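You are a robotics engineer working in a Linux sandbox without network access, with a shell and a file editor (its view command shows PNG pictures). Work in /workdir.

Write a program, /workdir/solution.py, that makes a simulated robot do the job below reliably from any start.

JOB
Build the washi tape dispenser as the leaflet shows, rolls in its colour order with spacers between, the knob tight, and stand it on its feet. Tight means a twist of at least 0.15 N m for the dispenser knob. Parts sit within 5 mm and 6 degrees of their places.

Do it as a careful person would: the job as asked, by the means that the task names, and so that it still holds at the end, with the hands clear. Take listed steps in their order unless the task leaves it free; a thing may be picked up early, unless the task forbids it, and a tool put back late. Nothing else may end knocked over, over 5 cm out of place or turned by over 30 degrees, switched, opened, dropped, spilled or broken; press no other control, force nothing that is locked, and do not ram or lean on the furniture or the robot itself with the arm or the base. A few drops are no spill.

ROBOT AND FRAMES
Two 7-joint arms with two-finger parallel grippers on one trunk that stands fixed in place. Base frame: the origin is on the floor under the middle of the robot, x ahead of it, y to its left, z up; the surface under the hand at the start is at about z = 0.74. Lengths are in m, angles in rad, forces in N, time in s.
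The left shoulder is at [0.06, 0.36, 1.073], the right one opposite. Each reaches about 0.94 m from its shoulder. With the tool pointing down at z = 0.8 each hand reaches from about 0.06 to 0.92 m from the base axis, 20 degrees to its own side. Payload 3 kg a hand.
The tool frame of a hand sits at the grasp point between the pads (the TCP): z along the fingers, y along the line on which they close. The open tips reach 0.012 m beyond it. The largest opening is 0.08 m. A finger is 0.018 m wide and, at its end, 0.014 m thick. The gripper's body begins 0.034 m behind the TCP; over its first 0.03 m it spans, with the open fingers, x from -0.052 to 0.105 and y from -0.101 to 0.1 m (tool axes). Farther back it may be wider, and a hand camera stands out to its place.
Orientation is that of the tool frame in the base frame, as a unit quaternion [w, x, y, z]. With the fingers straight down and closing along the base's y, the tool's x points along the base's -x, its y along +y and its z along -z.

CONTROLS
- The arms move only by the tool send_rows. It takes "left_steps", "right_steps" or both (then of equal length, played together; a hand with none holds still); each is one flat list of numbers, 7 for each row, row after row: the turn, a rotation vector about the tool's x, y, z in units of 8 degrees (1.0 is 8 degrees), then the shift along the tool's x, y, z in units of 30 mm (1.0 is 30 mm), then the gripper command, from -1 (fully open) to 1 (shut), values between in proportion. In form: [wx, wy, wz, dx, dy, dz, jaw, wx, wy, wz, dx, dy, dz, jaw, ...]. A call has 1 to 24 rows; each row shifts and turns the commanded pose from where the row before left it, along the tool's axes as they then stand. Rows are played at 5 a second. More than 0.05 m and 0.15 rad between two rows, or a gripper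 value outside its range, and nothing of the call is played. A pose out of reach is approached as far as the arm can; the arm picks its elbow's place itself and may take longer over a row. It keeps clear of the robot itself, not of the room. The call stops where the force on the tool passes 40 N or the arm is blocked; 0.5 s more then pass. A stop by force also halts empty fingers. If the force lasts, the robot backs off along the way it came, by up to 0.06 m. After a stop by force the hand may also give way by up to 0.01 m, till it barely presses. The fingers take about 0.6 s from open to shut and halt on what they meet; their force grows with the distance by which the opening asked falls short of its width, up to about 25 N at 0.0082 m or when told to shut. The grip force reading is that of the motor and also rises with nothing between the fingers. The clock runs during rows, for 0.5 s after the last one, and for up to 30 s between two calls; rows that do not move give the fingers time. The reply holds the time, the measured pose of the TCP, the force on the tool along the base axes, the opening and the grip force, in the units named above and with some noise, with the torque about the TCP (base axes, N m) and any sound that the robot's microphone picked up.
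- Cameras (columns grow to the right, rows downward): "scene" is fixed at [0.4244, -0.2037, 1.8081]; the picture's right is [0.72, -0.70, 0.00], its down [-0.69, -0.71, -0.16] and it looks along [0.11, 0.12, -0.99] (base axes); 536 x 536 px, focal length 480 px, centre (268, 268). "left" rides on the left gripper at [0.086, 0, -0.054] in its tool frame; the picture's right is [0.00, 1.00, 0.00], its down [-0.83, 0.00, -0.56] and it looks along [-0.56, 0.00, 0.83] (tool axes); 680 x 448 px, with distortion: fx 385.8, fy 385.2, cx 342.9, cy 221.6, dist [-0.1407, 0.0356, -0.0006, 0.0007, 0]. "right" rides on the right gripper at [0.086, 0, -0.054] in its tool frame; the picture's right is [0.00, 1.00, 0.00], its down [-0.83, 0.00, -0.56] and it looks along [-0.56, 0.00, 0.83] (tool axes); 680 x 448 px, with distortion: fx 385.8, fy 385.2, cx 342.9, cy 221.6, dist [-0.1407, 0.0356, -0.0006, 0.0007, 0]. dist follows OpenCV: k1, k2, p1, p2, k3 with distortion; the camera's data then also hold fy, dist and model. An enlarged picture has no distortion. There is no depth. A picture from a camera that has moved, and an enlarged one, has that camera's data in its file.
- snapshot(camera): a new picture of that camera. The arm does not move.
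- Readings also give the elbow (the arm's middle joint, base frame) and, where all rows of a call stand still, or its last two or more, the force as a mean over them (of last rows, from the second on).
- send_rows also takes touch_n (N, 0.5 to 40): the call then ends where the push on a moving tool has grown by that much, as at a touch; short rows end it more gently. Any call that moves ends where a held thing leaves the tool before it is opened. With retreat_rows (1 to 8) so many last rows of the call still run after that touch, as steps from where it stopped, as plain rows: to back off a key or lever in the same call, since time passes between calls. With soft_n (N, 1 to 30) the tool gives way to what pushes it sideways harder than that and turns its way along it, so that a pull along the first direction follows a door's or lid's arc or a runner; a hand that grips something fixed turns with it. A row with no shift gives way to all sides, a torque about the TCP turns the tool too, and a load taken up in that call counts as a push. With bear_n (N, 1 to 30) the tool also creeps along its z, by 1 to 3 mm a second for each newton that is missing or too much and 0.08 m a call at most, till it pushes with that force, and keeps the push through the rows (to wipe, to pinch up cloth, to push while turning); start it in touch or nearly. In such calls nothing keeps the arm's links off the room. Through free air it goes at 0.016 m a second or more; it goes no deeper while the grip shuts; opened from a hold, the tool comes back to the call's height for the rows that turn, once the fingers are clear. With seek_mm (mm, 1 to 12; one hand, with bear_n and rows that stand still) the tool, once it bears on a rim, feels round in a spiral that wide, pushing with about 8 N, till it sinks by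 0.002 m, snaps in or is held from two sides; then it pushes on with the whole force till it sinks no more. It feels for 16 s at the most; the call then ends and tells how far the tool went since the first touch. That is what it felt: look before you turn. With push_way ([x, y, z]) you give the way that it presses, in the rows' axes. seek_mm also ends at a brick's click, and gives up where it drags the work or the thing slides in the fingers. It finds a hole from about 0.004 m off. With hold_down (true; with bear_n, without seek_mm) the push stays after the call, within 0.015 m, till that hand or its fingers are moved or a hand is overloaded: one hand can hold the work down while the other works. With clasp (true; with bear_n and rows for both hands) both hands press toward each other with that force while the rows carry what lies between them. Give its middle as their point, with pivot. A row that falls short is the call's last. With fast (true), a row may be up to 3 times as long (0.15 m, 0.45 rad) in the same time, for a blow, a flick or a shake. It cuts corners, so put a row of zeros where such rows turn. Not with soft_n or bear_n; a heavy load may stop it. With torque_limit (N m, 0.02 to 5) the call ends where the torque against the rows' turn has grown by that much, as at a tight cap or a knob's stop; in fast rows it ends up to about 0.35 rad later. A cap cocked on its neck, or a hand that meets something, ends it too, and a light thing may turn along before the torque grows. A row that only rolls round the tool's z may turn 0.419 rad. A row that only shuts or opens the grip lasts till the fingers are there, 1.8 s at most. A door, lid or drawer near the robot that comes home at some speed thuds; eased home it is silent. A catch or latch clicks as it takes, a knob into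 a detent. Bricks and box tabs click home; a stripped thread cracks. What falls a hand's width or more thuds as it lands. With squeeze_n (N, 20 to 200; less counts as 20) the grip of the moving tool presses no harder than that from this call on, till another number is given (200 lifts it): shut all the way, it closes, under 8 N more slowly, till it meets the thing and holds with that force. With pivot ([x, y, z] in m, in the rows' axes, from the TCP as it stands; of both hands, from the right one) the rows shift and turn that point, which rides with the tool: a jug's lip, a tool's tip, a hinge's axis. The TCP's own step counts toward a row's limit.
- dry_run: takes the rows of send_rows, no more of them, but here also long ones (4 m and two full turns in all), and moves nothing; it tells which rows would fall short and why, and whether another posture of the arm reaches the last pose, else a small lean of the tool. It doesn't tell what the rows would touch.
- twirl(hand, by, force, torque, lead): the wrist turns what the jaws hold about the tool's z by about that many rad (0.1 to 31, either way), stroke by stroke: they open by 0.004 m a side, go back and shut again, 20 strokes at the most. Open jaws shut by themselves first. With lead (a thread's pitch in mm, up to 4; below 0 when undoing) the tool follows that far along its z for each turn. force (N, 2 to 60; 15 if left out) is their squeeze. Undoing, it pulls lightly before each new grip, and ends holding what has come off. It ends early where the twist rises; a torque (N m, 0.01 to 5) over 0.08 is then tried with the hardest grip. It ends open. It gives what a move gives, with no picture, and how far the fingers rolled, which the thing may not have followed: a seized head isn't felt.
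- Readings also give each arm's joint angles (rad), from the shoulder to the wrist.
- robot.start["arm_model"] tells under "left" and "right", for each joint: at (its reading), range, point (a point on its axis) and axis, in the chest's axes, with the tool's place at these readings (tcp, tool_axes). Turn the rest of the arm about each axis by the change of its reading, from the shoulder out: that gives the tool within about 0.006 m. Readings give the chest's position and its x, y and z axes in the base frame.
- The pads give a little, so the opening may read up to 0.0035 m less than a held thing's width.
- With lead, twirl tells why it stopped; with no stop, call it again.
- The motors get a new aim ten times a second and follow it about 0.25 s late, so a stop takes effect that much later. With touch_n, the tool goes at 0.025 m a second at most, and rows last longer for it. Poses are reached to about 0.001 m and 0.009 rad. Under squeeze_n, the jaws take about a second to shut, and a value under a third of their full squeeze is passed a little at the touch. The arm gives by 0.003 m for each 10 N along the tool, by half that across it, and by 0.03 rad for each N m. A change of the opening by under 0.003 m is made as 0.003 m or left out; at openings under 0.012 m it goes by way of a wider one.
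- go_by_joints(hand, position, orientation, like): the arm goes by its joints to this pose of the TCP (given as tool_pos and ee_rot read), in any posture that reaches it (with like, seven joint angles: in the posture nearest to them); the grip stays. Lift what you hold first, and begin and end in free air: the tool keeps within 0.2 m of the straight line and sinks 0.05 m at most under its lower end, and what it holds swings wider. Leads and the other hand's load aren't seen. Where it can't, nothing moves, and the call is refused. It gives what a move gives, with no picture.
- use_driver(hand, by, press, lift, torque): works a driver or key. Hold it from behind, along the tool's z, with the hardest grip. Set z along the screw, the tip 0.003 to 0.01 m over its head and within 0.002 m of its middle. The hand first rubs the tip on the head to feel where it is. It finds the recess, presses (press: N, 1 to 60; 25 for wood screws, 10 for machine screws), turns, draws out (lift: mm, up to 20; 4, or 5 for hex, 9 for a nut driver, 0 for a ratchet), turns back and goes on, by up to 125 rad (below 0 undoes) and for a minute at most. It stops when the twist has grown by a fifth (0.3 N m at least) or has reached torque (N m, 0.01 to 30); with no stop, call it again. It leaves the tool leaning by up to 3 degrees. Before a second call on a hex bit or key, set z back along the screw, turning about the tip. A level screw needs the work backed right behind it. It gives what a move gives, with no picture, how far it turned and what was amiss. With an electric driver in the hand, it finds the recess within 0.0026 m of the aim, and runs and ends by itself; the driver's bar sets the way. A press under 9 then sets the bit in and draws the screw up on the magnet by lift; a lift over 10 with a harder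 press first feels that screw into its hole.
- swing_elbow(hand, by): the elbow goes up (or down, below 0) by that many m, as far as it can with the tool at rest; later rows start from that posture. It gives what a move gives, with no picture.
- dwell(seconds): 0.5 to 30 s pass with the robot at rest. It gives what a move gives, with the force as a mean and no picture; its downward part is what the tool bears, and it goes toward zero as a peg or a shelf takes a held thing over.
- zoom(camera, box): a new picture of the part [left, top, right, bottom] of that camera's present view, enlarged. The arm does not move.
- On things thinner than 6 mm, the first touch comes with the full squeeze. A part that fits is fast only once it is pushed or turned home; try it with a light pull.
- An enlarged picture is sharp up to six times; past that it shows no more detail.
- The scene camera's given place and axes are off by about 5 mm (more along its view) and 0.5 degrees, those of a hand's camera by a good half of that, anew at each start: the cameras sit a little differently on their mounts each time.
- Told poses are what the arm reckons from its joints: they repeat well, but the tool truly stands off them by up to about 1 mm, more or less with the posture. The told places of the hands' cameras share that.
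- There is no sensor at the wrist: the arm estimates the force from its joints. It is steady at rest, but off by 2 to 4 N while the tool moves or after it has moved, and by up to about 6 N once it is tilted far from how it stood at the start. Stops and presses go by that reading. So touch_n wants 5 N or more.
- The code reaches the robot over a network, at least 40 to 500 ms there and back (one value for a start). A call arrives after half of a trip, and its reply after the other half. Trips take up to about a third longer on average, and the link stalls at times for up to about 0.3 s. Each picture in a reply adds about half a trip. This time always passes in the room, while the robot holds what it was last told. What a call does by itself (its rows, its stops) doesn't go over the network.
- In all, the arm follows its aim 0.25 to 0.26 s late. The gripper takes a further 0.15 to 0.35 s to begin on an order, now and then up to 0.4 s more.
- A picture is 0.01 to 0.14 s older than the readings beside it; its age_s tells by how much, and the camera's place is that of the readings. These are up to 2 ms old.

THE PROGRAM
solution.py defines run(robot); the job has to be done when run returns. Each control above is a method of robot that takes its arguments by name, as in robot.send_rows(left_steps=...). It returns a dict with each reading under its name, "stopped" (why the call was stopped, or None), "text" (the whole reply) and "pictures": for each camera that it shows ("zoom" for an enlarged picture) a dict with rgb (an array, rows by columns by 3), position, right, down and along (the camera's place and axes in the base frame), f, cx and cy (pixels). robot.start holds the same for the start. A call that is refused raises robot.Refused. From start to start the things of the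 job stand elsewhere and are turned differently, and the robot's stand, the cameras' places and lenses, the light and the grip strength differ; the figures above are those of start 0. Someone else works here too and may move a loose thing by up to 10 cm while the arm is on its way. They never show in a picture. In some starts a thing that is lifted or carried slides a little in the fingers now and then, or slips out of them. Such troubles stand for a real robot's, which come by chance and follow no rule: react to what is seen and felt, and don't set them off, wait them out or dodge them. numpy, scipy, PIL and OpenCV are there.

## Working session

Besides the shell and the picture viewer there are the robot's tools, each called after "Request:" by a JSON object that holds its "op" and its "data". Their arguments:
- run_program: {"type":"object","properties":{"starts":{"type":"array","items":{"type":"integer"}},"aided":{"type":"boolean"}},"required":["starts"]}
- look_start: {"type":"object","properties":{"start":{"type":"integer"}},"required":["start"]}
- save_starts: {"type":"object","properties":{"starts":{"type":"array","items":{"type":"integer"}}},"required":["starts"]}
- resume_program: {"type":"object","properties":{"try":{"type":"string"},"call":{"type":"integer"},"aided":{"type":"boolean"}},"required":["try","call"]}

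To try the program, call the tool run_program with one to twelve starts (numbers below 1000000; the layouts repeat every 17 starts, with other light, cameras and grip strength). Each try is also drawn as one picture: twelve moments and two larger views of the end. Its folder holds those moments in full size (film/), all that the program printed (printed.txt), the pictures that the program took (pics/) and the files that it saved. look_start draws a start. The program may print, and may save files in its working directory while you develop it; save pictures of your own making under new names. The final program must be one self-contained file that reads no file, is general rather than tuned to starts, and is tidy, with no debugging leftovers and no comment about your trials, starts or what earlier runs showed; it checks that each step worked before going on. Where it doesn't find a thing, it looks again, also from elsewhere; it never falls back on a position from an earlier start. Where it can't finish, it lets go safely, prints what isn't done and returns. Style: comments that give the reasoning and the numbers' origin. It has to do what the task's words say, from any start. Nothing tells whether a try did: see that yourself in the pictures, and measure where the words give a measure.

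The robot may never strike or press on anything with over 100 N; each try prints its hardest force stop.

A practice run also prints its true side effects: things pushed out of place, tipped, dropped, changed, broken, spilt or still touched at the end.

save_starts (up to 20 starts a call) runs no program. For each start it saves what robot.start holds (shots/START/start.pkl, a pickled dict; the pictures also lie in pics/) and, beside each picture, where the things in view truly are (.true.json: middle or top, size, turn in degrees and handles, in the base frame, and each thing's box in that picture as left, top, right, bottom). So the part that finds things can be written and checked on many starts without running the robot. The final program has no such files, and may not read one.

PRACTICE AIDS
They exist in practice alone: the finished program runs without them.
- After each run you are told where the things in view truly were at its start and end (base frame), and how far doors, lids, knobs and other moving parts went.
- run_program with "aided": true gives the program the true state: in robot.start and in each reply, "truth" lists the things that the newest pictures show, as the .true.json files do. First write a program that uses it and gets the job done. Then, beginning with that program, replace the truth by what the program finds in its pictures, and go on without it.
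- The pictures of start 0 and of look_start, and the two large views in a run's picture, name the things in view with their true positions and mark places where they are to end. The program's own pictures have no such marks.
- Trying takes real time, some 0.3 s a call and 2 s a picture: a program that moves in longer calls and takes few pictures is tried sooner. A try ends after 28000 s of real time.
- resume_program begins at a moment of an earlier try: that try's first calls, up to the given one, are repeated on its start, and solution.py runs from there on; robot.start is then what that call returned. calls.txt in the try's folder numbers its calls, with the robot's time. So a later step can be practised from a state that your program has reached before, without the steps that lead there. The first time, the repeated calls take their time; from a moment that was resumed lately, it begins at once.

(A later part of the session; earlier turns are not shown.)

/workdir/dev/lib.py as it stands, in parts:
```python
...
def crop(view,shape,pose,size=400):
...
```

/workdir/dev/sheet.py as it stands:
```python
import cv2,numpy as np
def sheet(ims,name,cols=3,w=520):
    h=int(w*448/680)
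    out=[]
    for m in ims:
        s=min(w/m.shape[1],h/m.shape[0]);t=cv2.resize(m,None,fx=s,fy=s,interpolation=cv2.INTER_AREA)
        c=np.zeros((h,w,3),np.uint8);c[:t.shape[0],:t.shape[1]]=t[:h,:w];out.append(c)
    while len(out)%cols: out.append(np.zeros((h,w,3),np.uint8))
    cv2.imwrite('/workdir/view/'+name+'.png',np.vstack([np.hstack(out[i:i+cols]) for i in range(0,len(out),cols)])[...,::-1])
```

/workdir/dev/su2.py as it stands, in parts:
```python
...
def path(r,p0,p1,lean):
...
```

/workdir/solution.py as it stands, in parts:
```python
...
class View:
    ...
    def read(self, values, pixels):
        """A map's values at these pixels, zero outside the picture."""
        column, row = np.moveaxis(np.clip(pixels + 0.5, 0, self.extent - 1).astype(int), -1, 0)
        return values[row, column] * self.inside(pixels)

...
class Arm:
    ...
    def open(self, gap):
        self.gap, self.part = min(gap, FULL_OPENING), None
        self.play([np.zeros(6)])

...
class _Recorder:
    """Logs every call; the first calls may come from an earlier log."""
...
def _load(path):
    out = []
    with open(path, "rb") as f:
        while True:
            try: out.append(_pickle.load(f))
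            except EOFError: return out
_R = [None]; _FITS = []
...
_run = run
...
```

```bash
cd /workdir && sed -n 296,432p src/e_job.py
```

```text
            fits = find(view, shape, upright(spot), 0.2)
            if fits:
                self.axle = upright([*fits[0][0][:2, 3], TABLE], bearing(fits[0][0][:3, 0]))
                return
        raise Failure("the axle was not found standing")

    def inspect_axle(self, arm, heading):
        """Measures the axle from close above; if it is not there, finds it and starts over."""
        over = self.axle[:3, 3] + UP * 0.2 + 0.01 * level(heading)
        arm.travel(arm.leaning(over, heading))
        if not self.see_axle(arm.look(), 14 * MM):
            self.hunt_axle()
            raise Retry("the axle has moved")

    # Picking up and putting down

    def grasp_pose(self, arm, part, heading, lift=0.0):
        tool = arm.leaning(apply(part.pose, part.grip) + UP * lift, heading)
        # On bare ground the fingertips stay 1 mm clear of it.
        corners = apply(tool, lattice([9 * MM, part.width / 2 + 0.02, 0], 1) + UP * FINGERTIP)
        return raised(tool, max(0, self.ground(tool[:3, 3]) + MM - corners[:, 2].min()))

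    def plan_grasp(self, arm, part):
        """The heading, extra height and opening that leave the hand most room."""
        azimuth = arm.azimuth(part.pose[:3, 3])
        if part.shape is SIDE:  # only its foot and the edge opposite are parallel
            headings = [(bearing(part.pose[:3, 0]), 0), (bearing(-part.pose[:3, 0]), 4 * MM)]
        else:
            headings = [(azimuth + turn, abs(turn) * MM) for turn in np.arange(-110, 111, 10) * DEG]
        obstacles, options = self.obstacles(but=part), []
        lifts = (0, 5 * MM) if part.shape.solids[0].high > 10 * MM else (0,)
        for (heading, cost), lift, play in itertools.product(headings, lifts, (16 * MM, 8 * MM)):
            tool = self.grasp_pose(arm, part, heading, lift)
            if arm.can_take(tool):
                fingers, body = clearances(tool, part.width + play, obstacles)
                room = 2 * min(fingers, 3 * MM) + 0.7 * min(body, 15 * MM) + 0.2 * play
                sideways = abs(tool[2, 1]) * 0.05  # one pad higher than the other
                options.append((room - cost - 0.5 * lift - sideways, heading, lift, part.width + play))
        if not options:
            raise Failure(f"the {part.name} is out of reach")
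        return max(options)[1:]

    def fetch(self, part):
        """Picks the part up and returns the arm that holds it."""
        for _ in range(6):
            if part.pose is None:
                self.hunt(part)
            arm = self.arm_for(part.pose[:3, 3])
            heading, lift, arm.gap = self.plan_grasp(arm, part)
            arm.travel(raised(self.grasp_pose(arm, part, heading, lift), 0.06))
            view, expected = arm.look(), part.pose
            part.pose, quality = locate_resting(view, part.resting_shape, expected, 12 * MM, rise=MM)
            if quality < GOOD_FIT:
                part.lost_at = expected[:3, 3]
                part.pose = self.spot(view, part, expected[:3, 3], 0.12)
            elif span(part.pose[:3, 3], expected[:3, 3]) < 12 * MM:
                break
        else:
            raise Retry("the part does not stay where it is seen")
        if part.shape is SIDE:
            heading += wrap(bearing(part.pose[:3, 0]) - bearing(expected[:3, 0]))
        grasp = self.grasp_pose(arm, part, heading, lift)
        top = apply(part.pose, part.shape.cloud)[:, 2].max()
        arm.move(raised(grasp, top + FINGERTIP + 6 * MM - grasp[2, 3]))
        if not arm.feel(grasp, 5 * MM):
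            raise Retry("the fingers met something on the way down")
        if not arm.close(part.width):
            raise Retry("the fingers missed the part")
        arm.part, arm.held = part, inverse(arm.tool) @ part.pose
        arm.held[1, 3] -= apply(arm.held, part.grip)[1]  # the fingers have centred it
        return arm

    def let_go(self):
        """Puts whatever is held back where it came from, opens the hands and raises them."""
        for arm in self.arms:
            if arm.part is not None and arm.part.pose is not None and arm.grips(arm.part.width):
                back = arm.part.pose @ inverse(arm.held)
                arm.travel(raised(back, 0.035), self.carrying_height(arm))
                arm.feel(back)
            if arm.gap == 0:
                arm.open(arm.opening + 0.014)
            if arm.aim[2, 3] < CLEAR:
                arm.move(raised(arm.aim, CLEAR - arm.aim[2, 3]))

    def carrying_height(self, arm):
        return max(CLEAR, TABLE + AXLE_HEIGHT + 0.02 + apply(arm.held, arm.part.shape.cloud)[:, 2].max())

    def check_held(self, arm):
        if not arm.grips(arm.part.width):
            part, arm.part = arm.part, None
            self.lose(part, arm.tool[:3, 3], "the part has slipped out of the fingers")

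    def measure_held(self, arm, view=None):
        """Finds the part in the fingers. It can slide along the pads and swing between them."""
        self.check_held(arm)
        part = arm.part
        view = view or arm.look(apply(arm.tool @ arm.held, part.shape.cloud))
        spin = 0 if part.shape.round else 1.5 * DEG
        spread = [2 * MM, 0.5 * MM, 1.5 * MM, 1.5 * DEG, 4 * DEG, spin]
        for slide, swing in ((4 * MM, 6 * DEG), (15 * MM, 35 * DEG)):
            pose, quality = locate(view, part.shape, view.tool @ arm.held,
                                   [slide, 0, slide, 2 * DEG, swing, 0], spread, view.tool)
            if quality > GOOD_FIT + 0.1:
                break
        if quality < GOOD_FIT:
            raise Retry("the part cannot be made out in the fingers")
        arm.held = inverse(view.tool) @ pose
        return view

    # Setting the axle between the trays

    def site_yaw(self):
        """Rail toward the robot: both hands can then look along the plate, and the left one can
        tip the dispenser sideways, where its wrist has most room."""
        return self.left.azimuth(self.site) + 25 * DEG

    def well_placed(self, turn=25 * DEG):
        return (span(self.axle[:3, 3], self.site) < 0.02
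                and abs(wrap(bearing(self.axle[:3, 0]) - self.site_yaw())) < turn)

    def place_axle(self, tolerance=25 * DEG):
        if self.axle is None:
            self.hunt_axle()
        if self.well_placed(tolerance):
            return
        place = self.axle[:3, 3]
        arm = self.use(min(self.arms, key=lambda arm: span(place, arm.shoulder)))
        if span(place, self.left.shoulder) < 0.78 and self.fitted:
            arm = self.use(self.left)
        turn = wrap(self.site_yaw() - bearing(self.axle[:3, 0]))
        # A leaning hand keeps its camera behind it; an upright one shares the turn out evenly.
        heading = arm.azimuth(place) - 0.5 * turn
        self.inspect_axle(arm, heading)
        place, turn = self.axle[:3, 3], wrap(self.site_yaw() - bearing(self.axle[:3, 0]))
        height, width = self.axle_grip()
        grasp = arm.leaning(place + UP * height, heading)
        arm.gap = width + 0.02
```

```bash
cd /workdir && cat dev/lib.py; ls -la --time-style=full-iso runs/011_start2 runs/011_start3; grep -v "joints allow" runs/011_start3/printed.txt | cut -c1-220 | tail -90
```

```text
"""dev: loads the concatenated sources"""
import glob,sys,pickle,json,time
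src=''.join(open(f).read() for f in sorted(glob.glob('/workdir/src/[a-y]_*.py')))
open('/tmp/all.py','w').write(src)
exec(compile(src,'/tmp/all.py','exec'))
from sheet import sheet
np.set_printoptions(precision=4,suppress=True,linewidth=200)
def overlay(view,items,im=None,k=1):
    im=view.picture['rgb'].copy() if im is None else im
    if k!=1 and im.shape[1]==view.extent[0]: im=cv2.resize(im,None,fx=k,fy=k,interpolation=cv2.INTER_CUBIC)
    for shape,pose in items:
        P,_,_=view.outline(shape,pose)
        for u in view.pixels(P): cv2.circle(im,tuple(int(round(((v+.5)*k-.5)*16)) for v in u),14,(255,0,0),-1,cv2.LINE_AA,4)
    return im
def crop(view,shape,pose,size=400):
    q=view.quality(shape,pose);P,_,_=view.outline(shape,pose)
    if len(P)<2: return view.picture['rgb']
    u=view.pixels(P);c=(u.max(0)+u.min(0))/2;h=(u.max(0)-u.min(0)).max()/2*1.15+4;k=size/2/h
    im=cv2.warpAffine(view.picture['rgb'],np.array([[k,0,size*.76-k*c[0]],[0,k,size/2-k*c[1]]]),(int(size*1.52),size),flags=cv2.INTER_CUBIC)
    if q>0: P,m,s=view.dbg
    else: m=s=np.zeros(len(P),bool)
    for p,a,b in zip((view.pixels(P)-c)*k+[size*.76,size/2],m,s):
        cv2.circle(im,tuple(int(round(v*16)) for v in p),22,((0,255,0) if a else (255,0,0)) if b else ((0,255,255) if a else (0,0,255)),-1,cv2.LINE_AA,4)
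    cv2.putText(im,'%.2f'%q,(5,20),0,.7,(0,0,0),4);cv2.putText(im,'%.2f'%q,(5,20),0,.7,(255,255,0),2)
    return im
runs/011_start2:
total 16748
drwxr-xr-x  4 agent agent     4096 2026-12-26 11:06:09.701521518 +0000 .
drwxr-xr-x 13 agent agent     4096 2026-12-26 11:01:25.681509539 +0000 ..
-rw-r--r--  1 agent agent     2151 1970-01-01 00:00:00.000000000 +0000 calls.txt
drwxr-xr-x  2 agent agent     4096 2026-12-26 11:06:09.685521518 +0000 film
-rw-r--r--  1 agent agent  1134027 1970-01-01 00:00:00.000000000 +0000 film.png
drwxr-xr-x  2 agent agent     4096 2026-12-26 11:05:52.784163129 +0000 pics
-rw-r--r--  1 agent agent     7090 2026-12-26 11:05:52.869520809 +0000 printed.txt
-rw-r--r--  1 agent agent 15905286 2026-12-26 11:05:52.801520806 +0000 rec.pkl
-rw-r--r--  1 agent agent    76966 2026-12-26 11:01:25.687311096 +0000 solution.py

runs/011_start3:
total 15764
drwxr-xr-x  4 agent agent     4096 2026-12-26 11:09:10.821529158 +0000 .
drwxr-xr-x 13 agent agent     4096 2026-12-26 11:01:25.681509539 +0000 ..
-rw-r--r--  1 agent agent     2760 1970-01-01 00:00:00.000000000 +0000 calls.txt
drwxr-xr-x  2 agent agent     4096 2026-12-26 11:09:10.805529157 +0000 film
-rw-r--r--  1 agent agent  1199261 1970-01-01 00:00:00.000000000 +0000 film.png
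drwxr-xr-x  2 agent agent     4096 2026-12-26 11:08:26.409852990 +0000 pics
-rw-r--r--  1 agent agent    12700 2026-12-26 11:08:38.747312465 +0000 printed.txt
-rw-r--r--  1 agent agent 14825760 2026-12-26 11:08:38.747312465 +0000 rec.pkl
-rw-r--r--  1 agent agent    76966 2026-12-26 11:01:25.402475562 +0000 solution.py
[13 t=22] calibrate left n=34 res 0.098 rise -0.59 mount [ 88.07   1.2  -54.76] [-0.2  0.4  5.4]
[26 t=41] calibrate right n=29 res 0.073 rise 0.56 mount [ 87.56  -0.25 -49.57] [-3.1  3.3 -3.8]
[26 t=41] survey site [ 0.6526 -0.0485  0.74  ] front 0.568 trays ['[702.5 222.2 740. ] yaw 0.0 tilt 0.0', '[ 712.7 -319.2  740. ] yaw -3.6 tilt 0.0'] missing []
      fit see_axle q=0.92 c=1.00 moved [-0.6  1.8  0.1]
[31 t=50] see_axle True [730.6  31.4 740. ] yaw 57.5 tilt 0.0 true dispenser axle d=[1.6 1.7 0. ] yaw -32.0 tilt 0
[34 t=56] close left True 0.0283 F 0.7
      fit see_axle q=0.97 c=0.97 moved [0.7 0.6 0.1]
[39 t=64] see_axle True [653.3 -47.4 740. ] yaw -9.3 tilt 0.0 true dispenser axle d=[ 2.6  1.6 -0. ] yaw -98.0 tilt 0
[39 t=64] plan_grasp pink roll [700.6 223.6 744.3] yaw 0.0 tilt 0.0 heading -12 (0, 0.0594)
      fit fetch q=0.89 c=0.93 moved [-1.8  2.6  0.6]
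[44 t=73] close left True 0.0422 F 2.0
      fit measure_held q=0.81 c=0.89 moved [0.2 0.  0.1]
[46 t=77] measure_held [-0.3  0.1 -0.7] axis [-0.4 -0.1] true pink washi roll d=[1.1 0.8 1.3] yaw -113.0 tilt 0
      fit see_axle q=0.91 c=0.97 moved [-0.3 -0.1  0.2]
[46 t=77] see_axle True [653.  -47.5 740. ] yaw -9.4 tilt 0.0 true dispenser axle d=[2.3 1.5 0. ] yaw -98.0 tilt 0
[48 t=81] lower left 0.1 F -0.5
      fit is_seated q=0.97 c=0.94 moved [-0.6  0.9  2.9]
[51 t=84] is_seated pink roll True ======
[52 t=86] plan_grasp spacer 1 [ 635.2 -232.7  753.1] yaw 0.0 tilt 0.0 heading 42 (0, 0.0575)
      fit fetch q=0.88 c=1.00 moved [-1.1  0.1  0.1]
[57 t=93] close right True 0.0491 F 0.5
      fit measure_held q=0.18 c=0.75 moved [1.5 0.7 1.4]
      fit measure_held q=0.14 c=1.00 moved [-2.3 -1.  -9.8]
fit the spacer 1: the part cannot be made out in the fingers
[63 t=105] plan_grasp spacer 1 [ 634.1 -232.6  753.2] yaw 0.0 tilt 0.0 heading 43 (0, 0.0575)
      fit fetch q=0.86 c=1.00 moved [ 0.1  1.4 -0.3]
[68 t=110] close right True 0.0493 F -0.6
      fit measure_held q=0.46 c=0.86 moved [ 0.7 -0.   0.2]
      fit measure_held q=0.36 c=0.96 moved [ 5.4  3.1 -9.4]
fit the spacer 1: the part cannot be made out in the fingers
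[74 t=123] plan_grasp spacer 1 [ 634.2 -231.3  752.9] yaw 0.0 tilt 0.0 heading 43 (0, 0.0575)
      fit fetch q=0.86 c=1.00 moved [0.1 0.9 0.1]
[79 t=130] close right True 0.0493 F -0.5
      fit measure_held q=0.52 c=0.75 moved [ 0.7  0.3 -0.4]
      fit measure_held q=0.27 c=1.00 moved [-1.4 -0.4 -9.3]
fit the spacer 1: the part cannot be made out in the fingers
[85 t=142] plan_grasp spacer 1 [ 634.3 -230.4  753. ] yaw 0.0 tilt 0.0 heading -47 (0, 0.0575)
      fit fetch q=0.89 c=1.00 moved [ 0.3  0.4 -0.1]
[90 t=150] close right True 0.0491 F -0.7
      fit measure_held q=0.54 c=0.82 moved [ 1.3  0.4 -0.4]
      fit measure_held q=0.20 c=1.00 moved [  7.2   2.8 -11.8]
fit the spacer 1: the part cannot be made out in the fingers
[96 t=164] plan_grasp spacer 1 [ 634.6 -230.   752.9] yaw 0.0 tilt 0.0 heading -47 (0, 0.0575)
      fit fetch q=0.90 c=1.00 moved [-0.2 -0.1 -0.1]
[101 t=169] close right True 0.0491 F -0.2
      fit measure_held q=0.34 c=0.82 moved [-0.6 -0.5 -0.1]
      fit measure_held q=0.14 c=1.00 moved [ 6.3  2.8 -8.3]
fit the spacer 1: the part cannot be made out in the fingers
[107 t=183] plan_grasp spacer 1 [ 634.4 -230.   752.8] yaw 0.0 tilt 0.0 heading -47 (0, 0.0575)
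      fit fetch q=0.90 c=1.00 moved [0.3 0.6 0.2]
[112 t=189] close right True 0.0487 F 0.4
      fit measure_held q=0.40 c=0.86 moved [0.2 0.6 0. ]
      fit measure_held q=0.15 c=0.96 moved [ 5.7  2.6 -7.7]
fit the spacer 1: the part cannot be made out in the fingers
[118 t=203] plan_grasp spacer 1 [ 634.7 -229.4  753. ] yaw 0.0 tilt 0.0 heading -47 (0, 0.0575)
      fit fetch q=0.91 c=1.00 moved [ 0.2  1.1 -0.1]
[123 t=208] close right True 0.0487 F -0.2
      fit measure_held q=0.26 c=0.79 moved [-0.8 -0.2 -1. ]
      fit measure_held q=0.16 c=0.93 moved [ 4.3  1.9 -7.1]
fit the spacer 1: the part cannot be made out in the fingers
[129 t=223] plan_grasp spacer 1 [ 635.  -228.4  752.9] yaw 0.0 tilt 0.0 heading 13 (0, 0.0655)
      fit fetch q=0.85 c=1.00 moved [-0.   1.6 -0.1]
fit the spacer 1: the fingers met something on the way down
Stopped: the fingers met something on the way down. Not done: fit the spacer 1; fit the orange roll; fit the spacer 2; fit the yellow roll; fit the spacer 3; fit the green roll; fit the spacer 4; fit the blue roll; fit t
```

```bash
cd /workdir && cat > dev/replay.py <<'EOF'
"""dev: replays a recorded run offline with the solution that made it (or the current sources) and shows fits.
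usage: replay.py RUN filter(comma list of caller names or call numbers a-b) [cur] """
import sys,glob,re,os,io,contextlib
run_name=sys.argv[1]; want=sys.argv[2].split(',') if len(sys.argv)>2 else []
cur='cur' in sys.argv[3:]
if cur: src=''.join(open(f).read() for f in sorted(glob.glob('/workdir/src/[a-z]_*.py')))
else: src=open(f'/workdir/runs/{run_name}/solution.py').read()
open('/tmp/rep.py','w').write(src)
exec(compile(src,'/tmp/rep.py','exec'))
sys.path.insert(0,'/workdir/dev')
from sheet import sheet
lib=open('/workdir/dev/lib.py').read(); exec(lib[lib.index('def overlay'):])
log=_load(f'/workdir/runs/{run_name}/rec.pkl')
_R[0]=_Recorder(None,log,10**6)
buf=io.StringIO()
try:
    with contextlib.redirect_stdout(sys.stdout if 'v' in sys.argv[3:] else buf): _run(_R[0])
except SystemExit as e: print(e)
rng=[tuple(map(int,w.split('-'))) for w in want if w[0].isdigit()]; names=[w for w in want if not w[0].isdigit()]
ims=[]
for n,caller,view,shape,fit,bl in _FITS:
    if names and caller not in names: continue
    if rng and not any(r[0]<=n<=r[-1] for r in rng): continue
    view.blockers=bl
    im=crop(view,shape,fit); cv2.putText(im,f'{n} {caller}',(5,im.shape[0]-8),0,.6,(0,0,0),4);cv2.putText(im,f'{n} {caller}',(5,im.shape[0]-8),0,.6,(255,255,0),1); ims.append(im)
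print(len(ims),'fits')
if ims: sheet(ims[:12],'rep',3 if len(ims)>4 else 2,600)
EOF
cat dev/sheet.py; time python dev/replay.py 011_start3 measure_held
```

```text
import cv2,numpy as np
def sheet(ims,name,cols=3,w=520):
    h=int(w*448/680)
    out=[]
    for m in ims:
        s=min(w/m.shape[1],h/m.shape[0]);t=cv2.resize(m,None,fx=s,fy=s,interpolation=cv2.INTER_AREA)
        c=np.zeros((h,w,3),np.uint8);c[:t.shape[0],:t.shape[1]]=t[:h,:w];out.append(c)
    while len(out)%cols: out.append(np.zeros((h,w,3),np.uint8))
    cv2.imwrite('/workdir/view/'+name+'.png',np.vstack([np.hstack(out[i:i+cols]) for i in range(0,len(out),cols)])[...,::-1])
15 fits
real	0m13.740s
user	0m12.874s
sys	0m0.925s
```

View /workdir/view/rep.png

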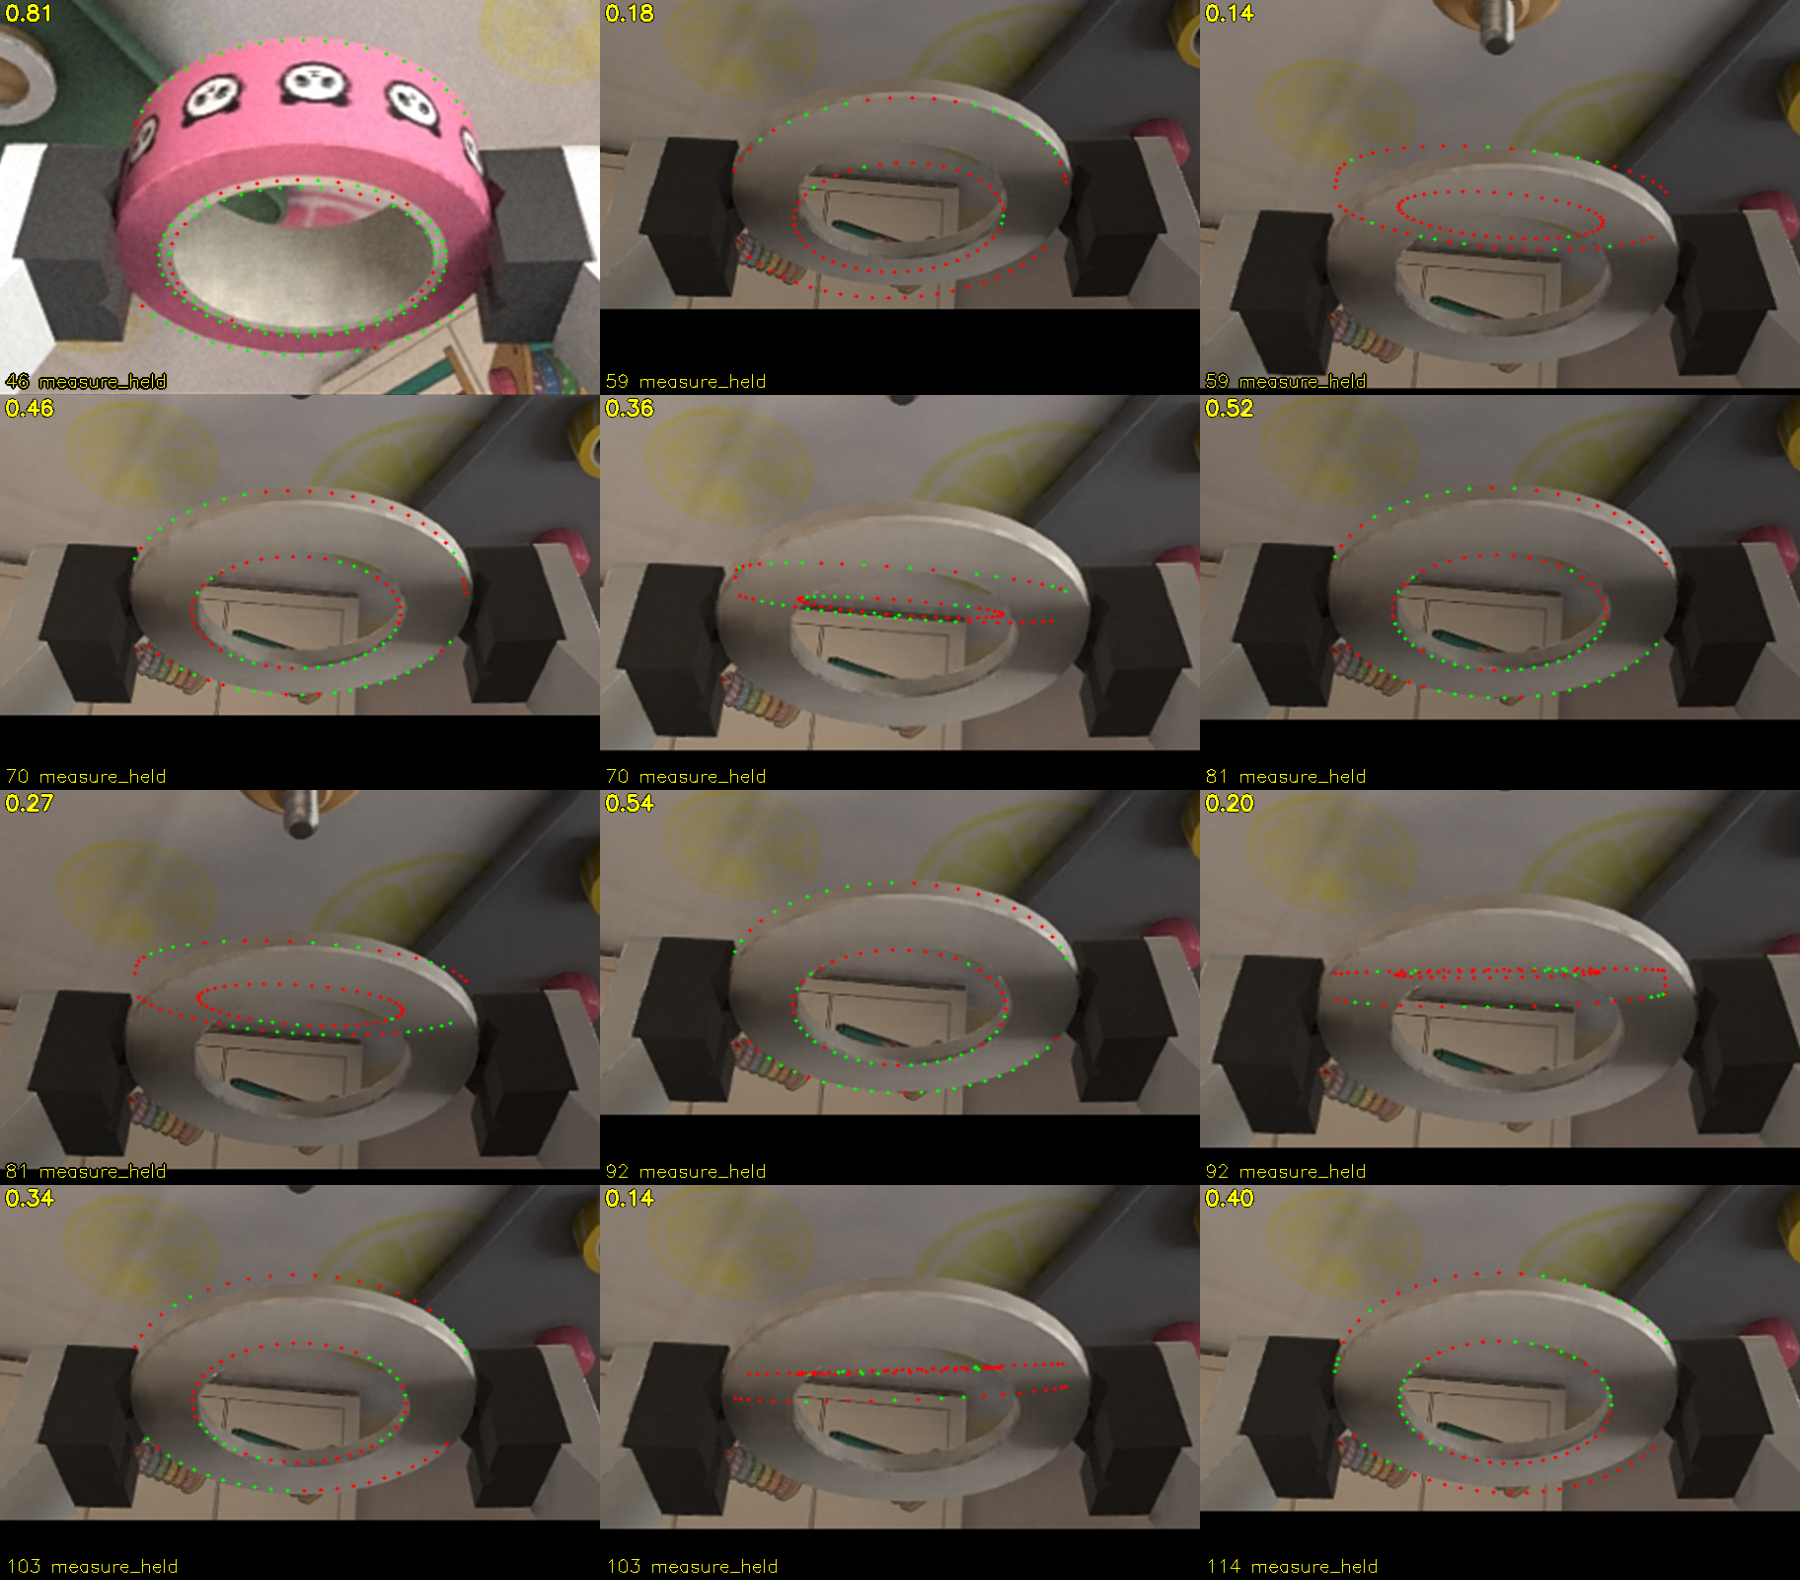

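```bash
cd /workdir && grep -v "joints allow" runs/011_start2/printed.txt | cut -c1-200 | head -30; python dev/replay.py 011_start2 see_axle,is_seated,measure_held,fetch; cp view/rep.png view/rep2.png;  python dev/replay.py 011_start3 is_seated,see_axle
```

```text
[13 t=26] calibrate left n=34 res 0.194 rise 1.03 mount [ 86.13  -0.36 -51.19] [-1.9 -8.5  1.6]
[26 t=53] calibrate right n=29 res 0.096 rise -0.14 mount [ 84.67  -0.77 -53.49] [-1.3  3.9  4.9]
[26 t=53] survey site [ 0.6078 -0.0057  0.74  ] front 0.469 trays ['[608.1 264.5 740. ] yaw 5.3 tilt 0.0', '[ 617.5 -275.8  740. ] yaw 2.6 tilt 0.0'] missing []
      fit see_axle q=0.93 c=1.00 moved [1.3 0.4 0.2]
[32 t=70] see_axle True [568.1  -0.4 740. ] yaw 100.5 tilt 0.0 true dispenser axle d=[ 0.4  0.6 -0. ] yaw 11.0 tilt 0
[35 t=78] close right True 0.028 F 0.7
      fit see_axle q=0.95 c=0.98 moved [-1.3  0.5  0.3]
[40 t=89] see_axle True [607.8  -4.3 740. ] yaw -8.5 tilt 0.0 true dispenser axle d=[0.1 0.6 0. ] yaw -98.0 tilt 0
[41 t=93] plan_grasp pink roll [608.3 264.9 743.9] yaw 0.0 tilt 0.0 heading 0 (0, 0.0594)
      fit fetch q=0.92 c=0.93 moved [-3.5 -2.9  1.6]
[46 t=101] close left True 0.0426 F 2.3
      fit measure_held q=0.79 c=0.89 moved [ 0.6 -0.6  0. ]
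[48 t=105] measure_held [-0.9 -0.1 -0.8] axis [-0.1  0.5] true pink washi roll d=[-0.6  0.4  2.2] yaw -118.0 tilt 0
      fit see_axle q=0.90 c=1.00 moved [-0.  -0.4  0.7]
[48 t=105] see_axle True [607.7  -4.7 740. ] yaw -8.7 tilt 0.0 true dispenser axle d=[0.1 0.3 0. ] yaw -98.0 tilt 0
[50 t=110] lower left 0.3 F 1.5
      fit is_seated q=1.00 c=0.83 moved [-0.3  1.   3.5]
[53 t=114] is_seated pink roll False ======
fit the pink roll: the part is not in its seat
      fit is_seated q=1.00 c=0.89 moved [-1.   1.   3.7]
[55 t=116] is_seated pink roll False ======
Stopped: the pink roll was not found. Not done: fit the pink roll; fit the spacer 1; fit the orange roll; fit the spacer 2; fit the yellow roll; fit the spacer 3; fit the green roll; fit the spacer 4;
7 fits
4 fits
```

View /workdir/view/rep2.png

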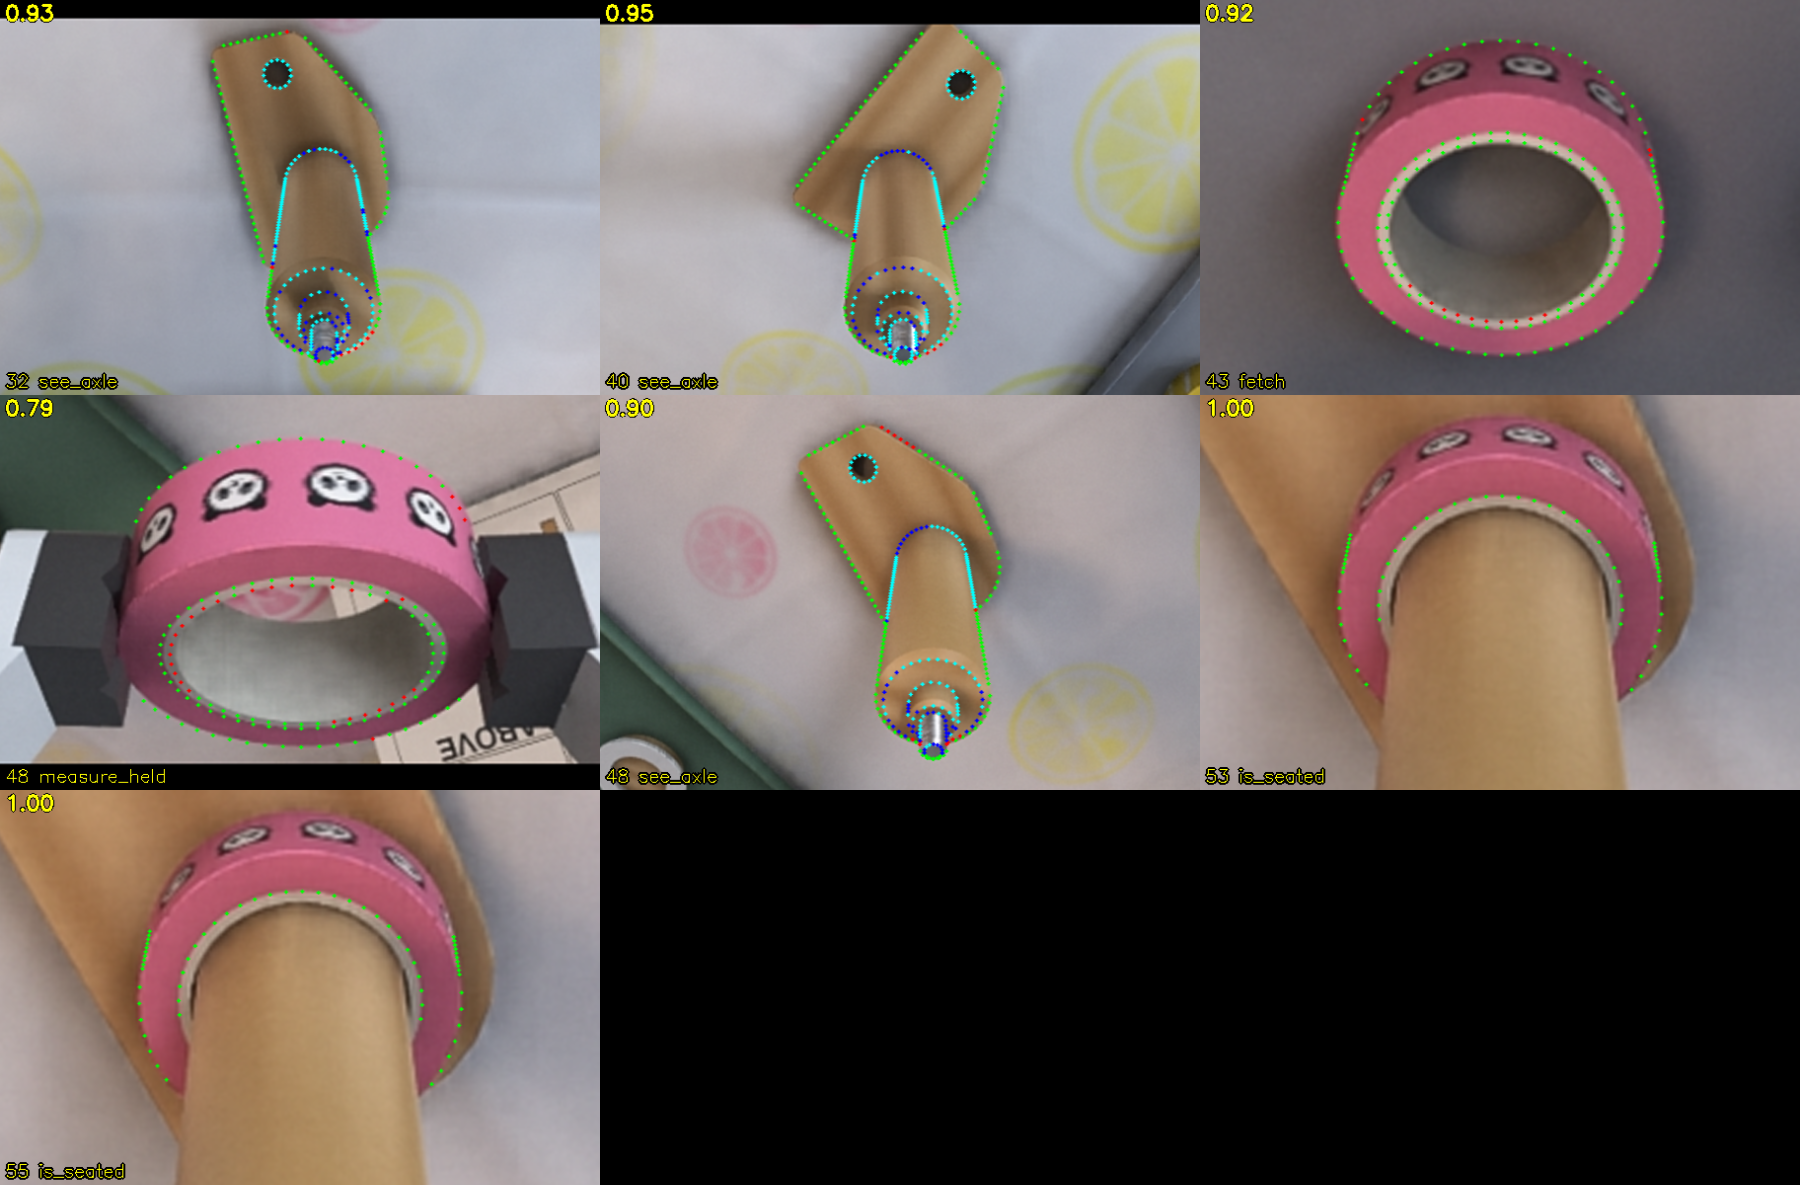

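```bash
cd /workdir && python - <<'EOF'
import json,glob
f=sorted(glob.glob('shots/3/pics/*scene.true.json'))[0]
for t in json.load(open(f)): print(t)
EOF
python - <<'EOF'
import pickle
f=open('/workdir/runs/011_start3/rec.pkl','rb')
L=[]
while True:
    try: L.append(pickle.load(f))
    except EOFError: break
for i in (1,2,33,34,48,134): 
    if i<len(L): print(i,L[i][0],{k:(v if not isinstance(v,list) else len(v)) for k,v in L[i][1].items()});print(L[i][2]['text']); print([k for k in L[i][2]])
EOF
```

```text
time_s
things
1 send_rows {'right_steps': 56}
clock: 4.1
left_tool_pos: [0.4467, 0.3205, 1.1081]
left_ee_rot: [0.001, 0.0, 1.0, 0.0]
left_ft_force: [2.0, 0.4, -0.5]
left_moment: [-0.1, 0.22, -0.03]
left_opening: 0.08
left_finger_force: 0.2
left_joint angles: [0.052, -0.52, 0.044, 2.491, 0.023, 1.169, 0.082]
left_elbow: [-0.0261, 0.3608, 1.3879]
right_tool_pos: [0.6308, -0.3894, 0.9498]
right_ee_rot: [0.001, 0.023, 1.0, 0.002]
right_ft_force: [-1.1, -0.6, -0.9]
right_moment: [0.18, -0.1, -0.14]
right_opening: 0.08
right_finger_force: 0.0
right_joint angles: [0.023, 0.22, -0.077, 2.117, 0.028, 0.803, -0.026]
right_elbow: [0.2088, -0.3631, 1.3629]
right joints allow a turn about the tool's z of: [2.094, -3.665]
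chest position: [-0.0, 0.0001, 1.073]
chest axes: [[1.0, 0.0, 0.0002], [0.0, 1.0, -0.0001], [-0.0002, 0.0001, 1.0]]
['stopped', 'text', 'clock', 'left_tool_pos', 'left_ee_rot', 'left_ft_force', 'left_moment', 'left_opening', 'left_finger_force', 'left_joint angles', 'left_elbow', 'right_tool_pos', 'right_ee_rot', 'right_ft_force', 'right_moment', 'right_opening', 'right_finger_force', 'right_joint angles', 'right_elbow', "right joints allow a turn about the tool's z of", 'chest position', 'chest axes', 'truth', 'pictures']
2 send_rows {'left_steps': 42}
clock: 5.8
left_tool_pos: [0.5722, 0.2228, 1.0196]
left_ee_rot: [0.0, 0.0, 1.0, 0.001]
left_ft_force: [2.2, 0.3, 0.6]
left_moment: [-0.06, 0.15, -0.07]
left_opening: 0.08
left_finger_force: 0.1
left_joint angles: [0.105, 0.007, 0.159, 2.201, -0.003, 0.935, 0.264]
left_elbow: [0.142, 0.338, 1.3881]
right_tool_pos: [0.6309, -0.3889, 0.9501]
right_ee_rot: [0.002, 0.023, 1.0, 0.001]
right_ft_force: [-1.2, 0.2, -0.6]
right_moment: [0.13, -0.18, -0.01]
right_opening: 0.08
right_finger_force: 0.0
right_joint angles: [0.026, 0.22, -0.079, 2.119, 0.024, 0.801, -0.023]
right_elbow: [0.209, -0.3632, 1.3641]
left joints allow a turn about the tool's z of: [3.84, -1.745]
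chest position: [-0.0, 0.0001, 1.073]
chest axes: [[1.0, 0.0, 0.0002], [0.0, 1.0, -0.0001], [-0.0002, 0.0001, 1.0]]
['stopped', 'text', 'clock', 'left_tool_pos', 'left_ee_rot', 'left_ft_force', 'left_moment', 'left_opening', 'left_finger_force', 'left_joint angles', 'left_elbow', 'right_tool_pos', 'right_ee_rot', 'right_ft_force', 'right_moment', 'right_opening', 'right_finger_force', 'right_joint angles', 'right_elbow', "left joints allow a turn about the tool's z of", 'chest position', 'chest axes', 'truth', 'pictures']
33 send_rows {'left_steps': 84, 'touch_n': 10.0}
clock: 54.8
left_tool_pos: [0.7306, 0.0314, 0.8487]
left_ee_rot: [0.0, -0.066, 0.998, 0.001]
left_ft_force: [1.2, -0.3, 1.0]
left_moment: [0.14, 0.1, 0.08]
left_opening: 0.0489
left_finger_force: 0.1
left_joint angles: [0.349, 0.894, 0.15, 1.293, -0.143, 0.965, 0.658]
left_elbow: [0.335, 0.2471, 1.2071]
right_tool_pos: [0.6225, -0.3984, 0.9492]
right_ee_rot: [0.002, 0.034, 0.999, 0.001]
right_ft_force: [-1.2, -0.8, 0.0]
right_moment: [0.09, -0.25, -0.15]
right_opening: 0.08
right_finger_force: 0.0
right_joint angles: [0.023, 0.201, -0.094, 2.149, 0.03, 0.791, -0.021]
right_elbow: [0.2041, -0.364, 1.3661]
left joints allow a turn about the tool's z of: [4.538, -1.745]
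chest position: [0.0002, -0.0, 1.073]
chest axes: [[1.0, 0.0, 0.0], [0.0, 1.0, 0.0], [0.0, 0.0, 1.0]]
['stopped', 'text', 'clock', 'left_tool_pos', 'left_ee_rot', 'left_ft_force', 'left_moment', 'left_opening', 'left_finger_force', 'left_joint angles', 'left_elbow', 'right_tool_pos', 'right_ee_rot', 'right_ft_force', 'right_moment', 'right_opening', 'right_finger_force', 'right_joint angles', 'right_elbow', "left joints allow a turn about the tool's z of", 'chest position', 'chest axes', 'truth', 'pictures']
34 send_rows {'left_steps': 7, 'squeeze_n': 20}
clock: 56.5
left_tool_pos: [0.7304, 0.0316, 0.8479]
left_ee_rot: [0.0, -0.066, 0.998, 0.001]
left_ft_force: [1.2, -0.6, 0.7]
left_mean force: [1.23, -0.69, 0.69]
left_moment: [0.21, 0.11, 0.08]
left_opening: 0.0283
left_finger_force: 17.4
left_joint angles: [0.349, 0.895, 0.15, 1.293, -0.143, 0.965, 0.658]
left_elbow: [0.335, 0.2471, 1.2071]
right_tool_pos: [0.6225, -0.3984, 0.9492]
right_ee_rot: [0.002, 0.034, 0.999, 0.001]
right_ft_force: [-1.2, -0.8, 0.1]
right_mean force: [-1.18, -0.67, -0.07]
right_moment: [0.09, -0.24, -0.14]
right_opening: 0.08
right_finger_force: 0.0
right_joint angles: [0.023, 0.201, -0.094, 2.149, 0.03, 0.791, -0.021]
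right_elbow: [0.2041, -0.364, 1.3661]
left joints allow a turn about the tool's z of: [4.538, -1.745]
chest position: [0.0002, -0.0, 1.073]
chest axes: [[1.0, 0.0, 0.0], [0.0, 1.0, 0.0], [0.0, 0.0, 1.0]]
['stopped', 'text', 'clock', 'left_tool_pos', 'left_ee_rot', 'left_ft_force', 'left_mean force', 'left_moment', 'left_opening', 'left_finger_force', 'left_joint angles', 'left_elbow', 'right_tool_pos', 'right_ee_rot', 'right_ft_force', 'right_mean force', 'right_moment', 'right_opening', 'right_finger_force', 'right_joint angles', 'right_elbow', "left joints allow a turn about the tool's z of", 'chest position', 'chest axes', 'truth', 'pictures']
48 send_rows {'left_steps': 49, 'touch_n': 10.0}
clock: 80.8
left_tool_pos: [0.6521, -0.0473, 0.8458]
left_ee_rot: [0.003, 0.298, 0.955, -0.001]
left_ft_force: [-0.5, -0.4, -0.5]
left_moment: [0.03, -0.16, -0.01]
left_opening: 0.0422
left_finger_force: 17.6
left_joint angles: [0.379, 0.815, 0.283, 1.475, -0.267, 0.885, 0.141]
left_elbow: [0.3161, 0.233, 1.2318]
right_tool_pos: [0.6223, -0.3985, 0.9492]
right_ee_rot: [0.002, 0.034, 0.999, 0.001]
right_ft_force: [-0.4, -0.7, 0.4]
right_moment: [0.22, -0.2, -0.04]
right_opening: 0.08
right_finger_force: 0.0
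right_joint angles: [0.023, 0.201, -0.094, 2.149, 0.03, 0.791, -0.021]
right_elbow: [0.2041, -0.364, 1.3661]
left joints allow a turn about the tool's z of: [4.014, -2.443]
chest position: [0.0002, -0.0, 1.073]
chest axes: [[1.0, 0.0, 0.0], [0.0, 1.0, 0.0], [0.0, 0.0, 1.0]]
['stopped', 'text', 'clock', 'left_tool_pos', 'left_ee_rot', 'left_ft_force', 'left_moment', 'left_opening', 'left_finger_force', 'left_joint angles', 'left_elbow', 'right_tool_pos', 'right_ee_rot', 'right_ft_force', 'right_moment', 'right_opening', 'right_finger_force', 'right_joint angles', 'right_elbow', "left joints allow a turn about the tool's z of", 'chest position', 'chest axes', 'truth', 'pictures']
134 send_rows {'right_steps': 35}
clock: 230.2
left_tool_pos: [0.6234, 0.3015, 0.9505]
left_ee_rot: [0.0, 0.053, 0.999, 0.003]
left_ft_force: [1.1, 0.2, 0.6]
left_moment: [-0.03, 0.07, -0.07]
left_opening: 0.0573
left_finger_force: 0.1
left_joint angles: [-0.061, 0.208, 0.169, 2.136, -0.056, 0.801, 0.037]
left_elbow: [0.2049, 0.3551, 1.366]
right_tool_pos: [0.6351, -0.2245, 0.9286]
right_ee_rot: [0.002, -0.114, 0.993, 0.002]
right_ft_force: [-1.1, -0.8, -0.7]
right_moment: [0.17, -0.34, -0.02]
right_opening: 0.0657
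right_finger_force: 0.1
right_joint angles: [0.204, 0.302, 0.028, 2.059, -0.007, 0.775, 0.007]
right_elbow: [0.2288, -0.323, 1.3499]
right joints allow a turn about the tool's z of: [2.618, -4.189]
chest position: [0.0004, -0.0, 1.073]
chest axes: [[1.0, 0.0, -0.0002], [0.0, 1.0, 0.0], [0.0002, 0.0, 1.0]]
['stopped', 'text', 'clock', 'left_tool_pos', 'left_ee_rot', 'left_ft_force', 'left_moment', 'left_opening', 'left_finger_force', 'left_joint angles', 'left_elbow', 'right_tool_pos', 'right_ee_rot', 'right_ft_force', 'right_moment', 'right_opening', 'right_finger_force', 'right_joint angles', 'right_elbow', "right joints allow a turn about the tool's z of", 'chest position', 'chest axes', 'truth', 'pictures']
```

```bash
cd /workdir && python - <<'EOF'
import json,glob
f=sorted(glob.glob('shots/3/pics/*scene.true.json'))[0]
for t in json.load(open(f))['things']: print({k:v for k,v in t.items() if k!='box'})
EOF
cat runs/011_start3/calls.txt | tail -12
```

```text
{'name': 'dispenser axle', 'centre': [0.724, 0.018, 0.808], 'size': [0.056, 0.089, 0.136], 'yaw': -32.0, 'tilt': 0, 'foot_top_z': [0.74, 0.876]}
{'name': 'pink washi roll', 'centre': [0.698, 0.225, 0.751], 'size': [0.043, 0.043, 0.015], 'yaw': -90.0, 'tilt': 0, 'foot_top_z': [0.744, 0.759]}
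{'name': 'spacer disc', 'centre': [0.634, -0.233, 0.753], 'size': [0.05, 0.05, 0.003], 'yaw': -94.0, 'tilt': 0, 'foot_top_z': [0.752, 0.755]}
{'name': 'orange washi roll', 'centre': [0.618, 0.305, 0.751], 'size': [0.043, 0.043, 0.015], 'yaw': -90.0, 'tilt': 0, 'foot_top_z': [0.744, 0.759]}
{'name': 'spacer disc', 'centre': [0.629, -0.313, 0.753], 'size': [0.05, 0.05, 0.003], 'yaw': -94.0, 'tilt': 0, 'foot_top_z': [0.752, 0.755]}
{'name': 'yellow washi roll', 'centre': [0.698, 0.145, 0.751], 'size': [0.043, 0.043, 0.015], 'yaw': -90.0, 'tilt': 0, 'foot_top_z': [0.744, 0.759]}
{'name': 'spacer disc', 'centre': [0.624, -0.392, 0.753], 'size': [0.05, 0.05, 0.003], 'yaw': -94.0, 'tilt': 0, 'foot_top_z': [0.752, 0.755]}
{'name': 'green washi roll', 'centre': [0.618, 0.145, 0.751], 'size': [0.043, 0.043, 0.015], 'yaw': -90.0, 'tilt': 0, 'foot_top_z': [0.744, 0.759]}
{'name': 'spacer disc', 'centre': [0.714, -0.238, 0.753], 'size': [0.05, 0.05, 0.003], 'yaw': -94.0, 'tilt': 0, 'foot_top_z': [0.752, 0.755]}
{'name': 'blue washi roll', 'centre': [0.698, 0.305, 0.751], 'size': [0.043, 0.043, 0.015], 'yaw': -90.0, 'tilt': 0, 'foot_top_z': [0.744, 0.759]}
{'name': 'spacer disc', 'centre': [0.709, -0.318, 0.753], 'size': [0.05, 0.05, 0.003], 'yaw': -94.0, 'tilt': 0, 'foot_top_z': [0.752, 0.755]}
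{'name': 'purple washi roll', 'centre': [0.618, 0.225, 0.751], 'size': [0.043, 0.043, 0.015], 'yaw': -90.0, 'tilt': 0, 'foot_top_z': [0.744, 0.759]}
{'name': 'tape rail', 'centre': [0.78, 0.275, 0.809], 'size': [0.013, 0.013, 0.123], 'yaw': -90.0, 'tilt': 0, 'foot_top_z': [0.748, 0.871]}
{'name': 'dispenser side', 'centre': [0.791, -0.319, 0.756], 'size': [0.056, 0.089, 0.009], 'yaw': 176.0, 'tilt': 0, 'foot_top_z': [0.752, 0.761]}
{'name': 'dispenser knob', 'centre': [0.78, 0.18, 0.753], 'size': [0.03, 0.03, 0.018], 'yaw': -90.0, 'tilt': 0, 'foot_top_z': [0.744, 0.762]}
{'name': 'green spacer tray', 'centre': [0.711, -0.318, 0.746], 'size': [0.27, 0.27, 0.012], 'yaw': -94.0, 'tilt': 0, 'foot_top_z': [0.74, 0.752]}
124 213.0 s send_rows
125 213.2 s snapshot
126 217.6 s send_rows
127 219.9 s send_rows
128 221.1 s send_rows
129 222.6 s send_rows
130 226.0 s send_rows
131 226.1 s snapshot
132 227.1 s send_rows
133 228.6 s send_rows
134 230.2 s send_rows
135 231.9 s send_rows
```

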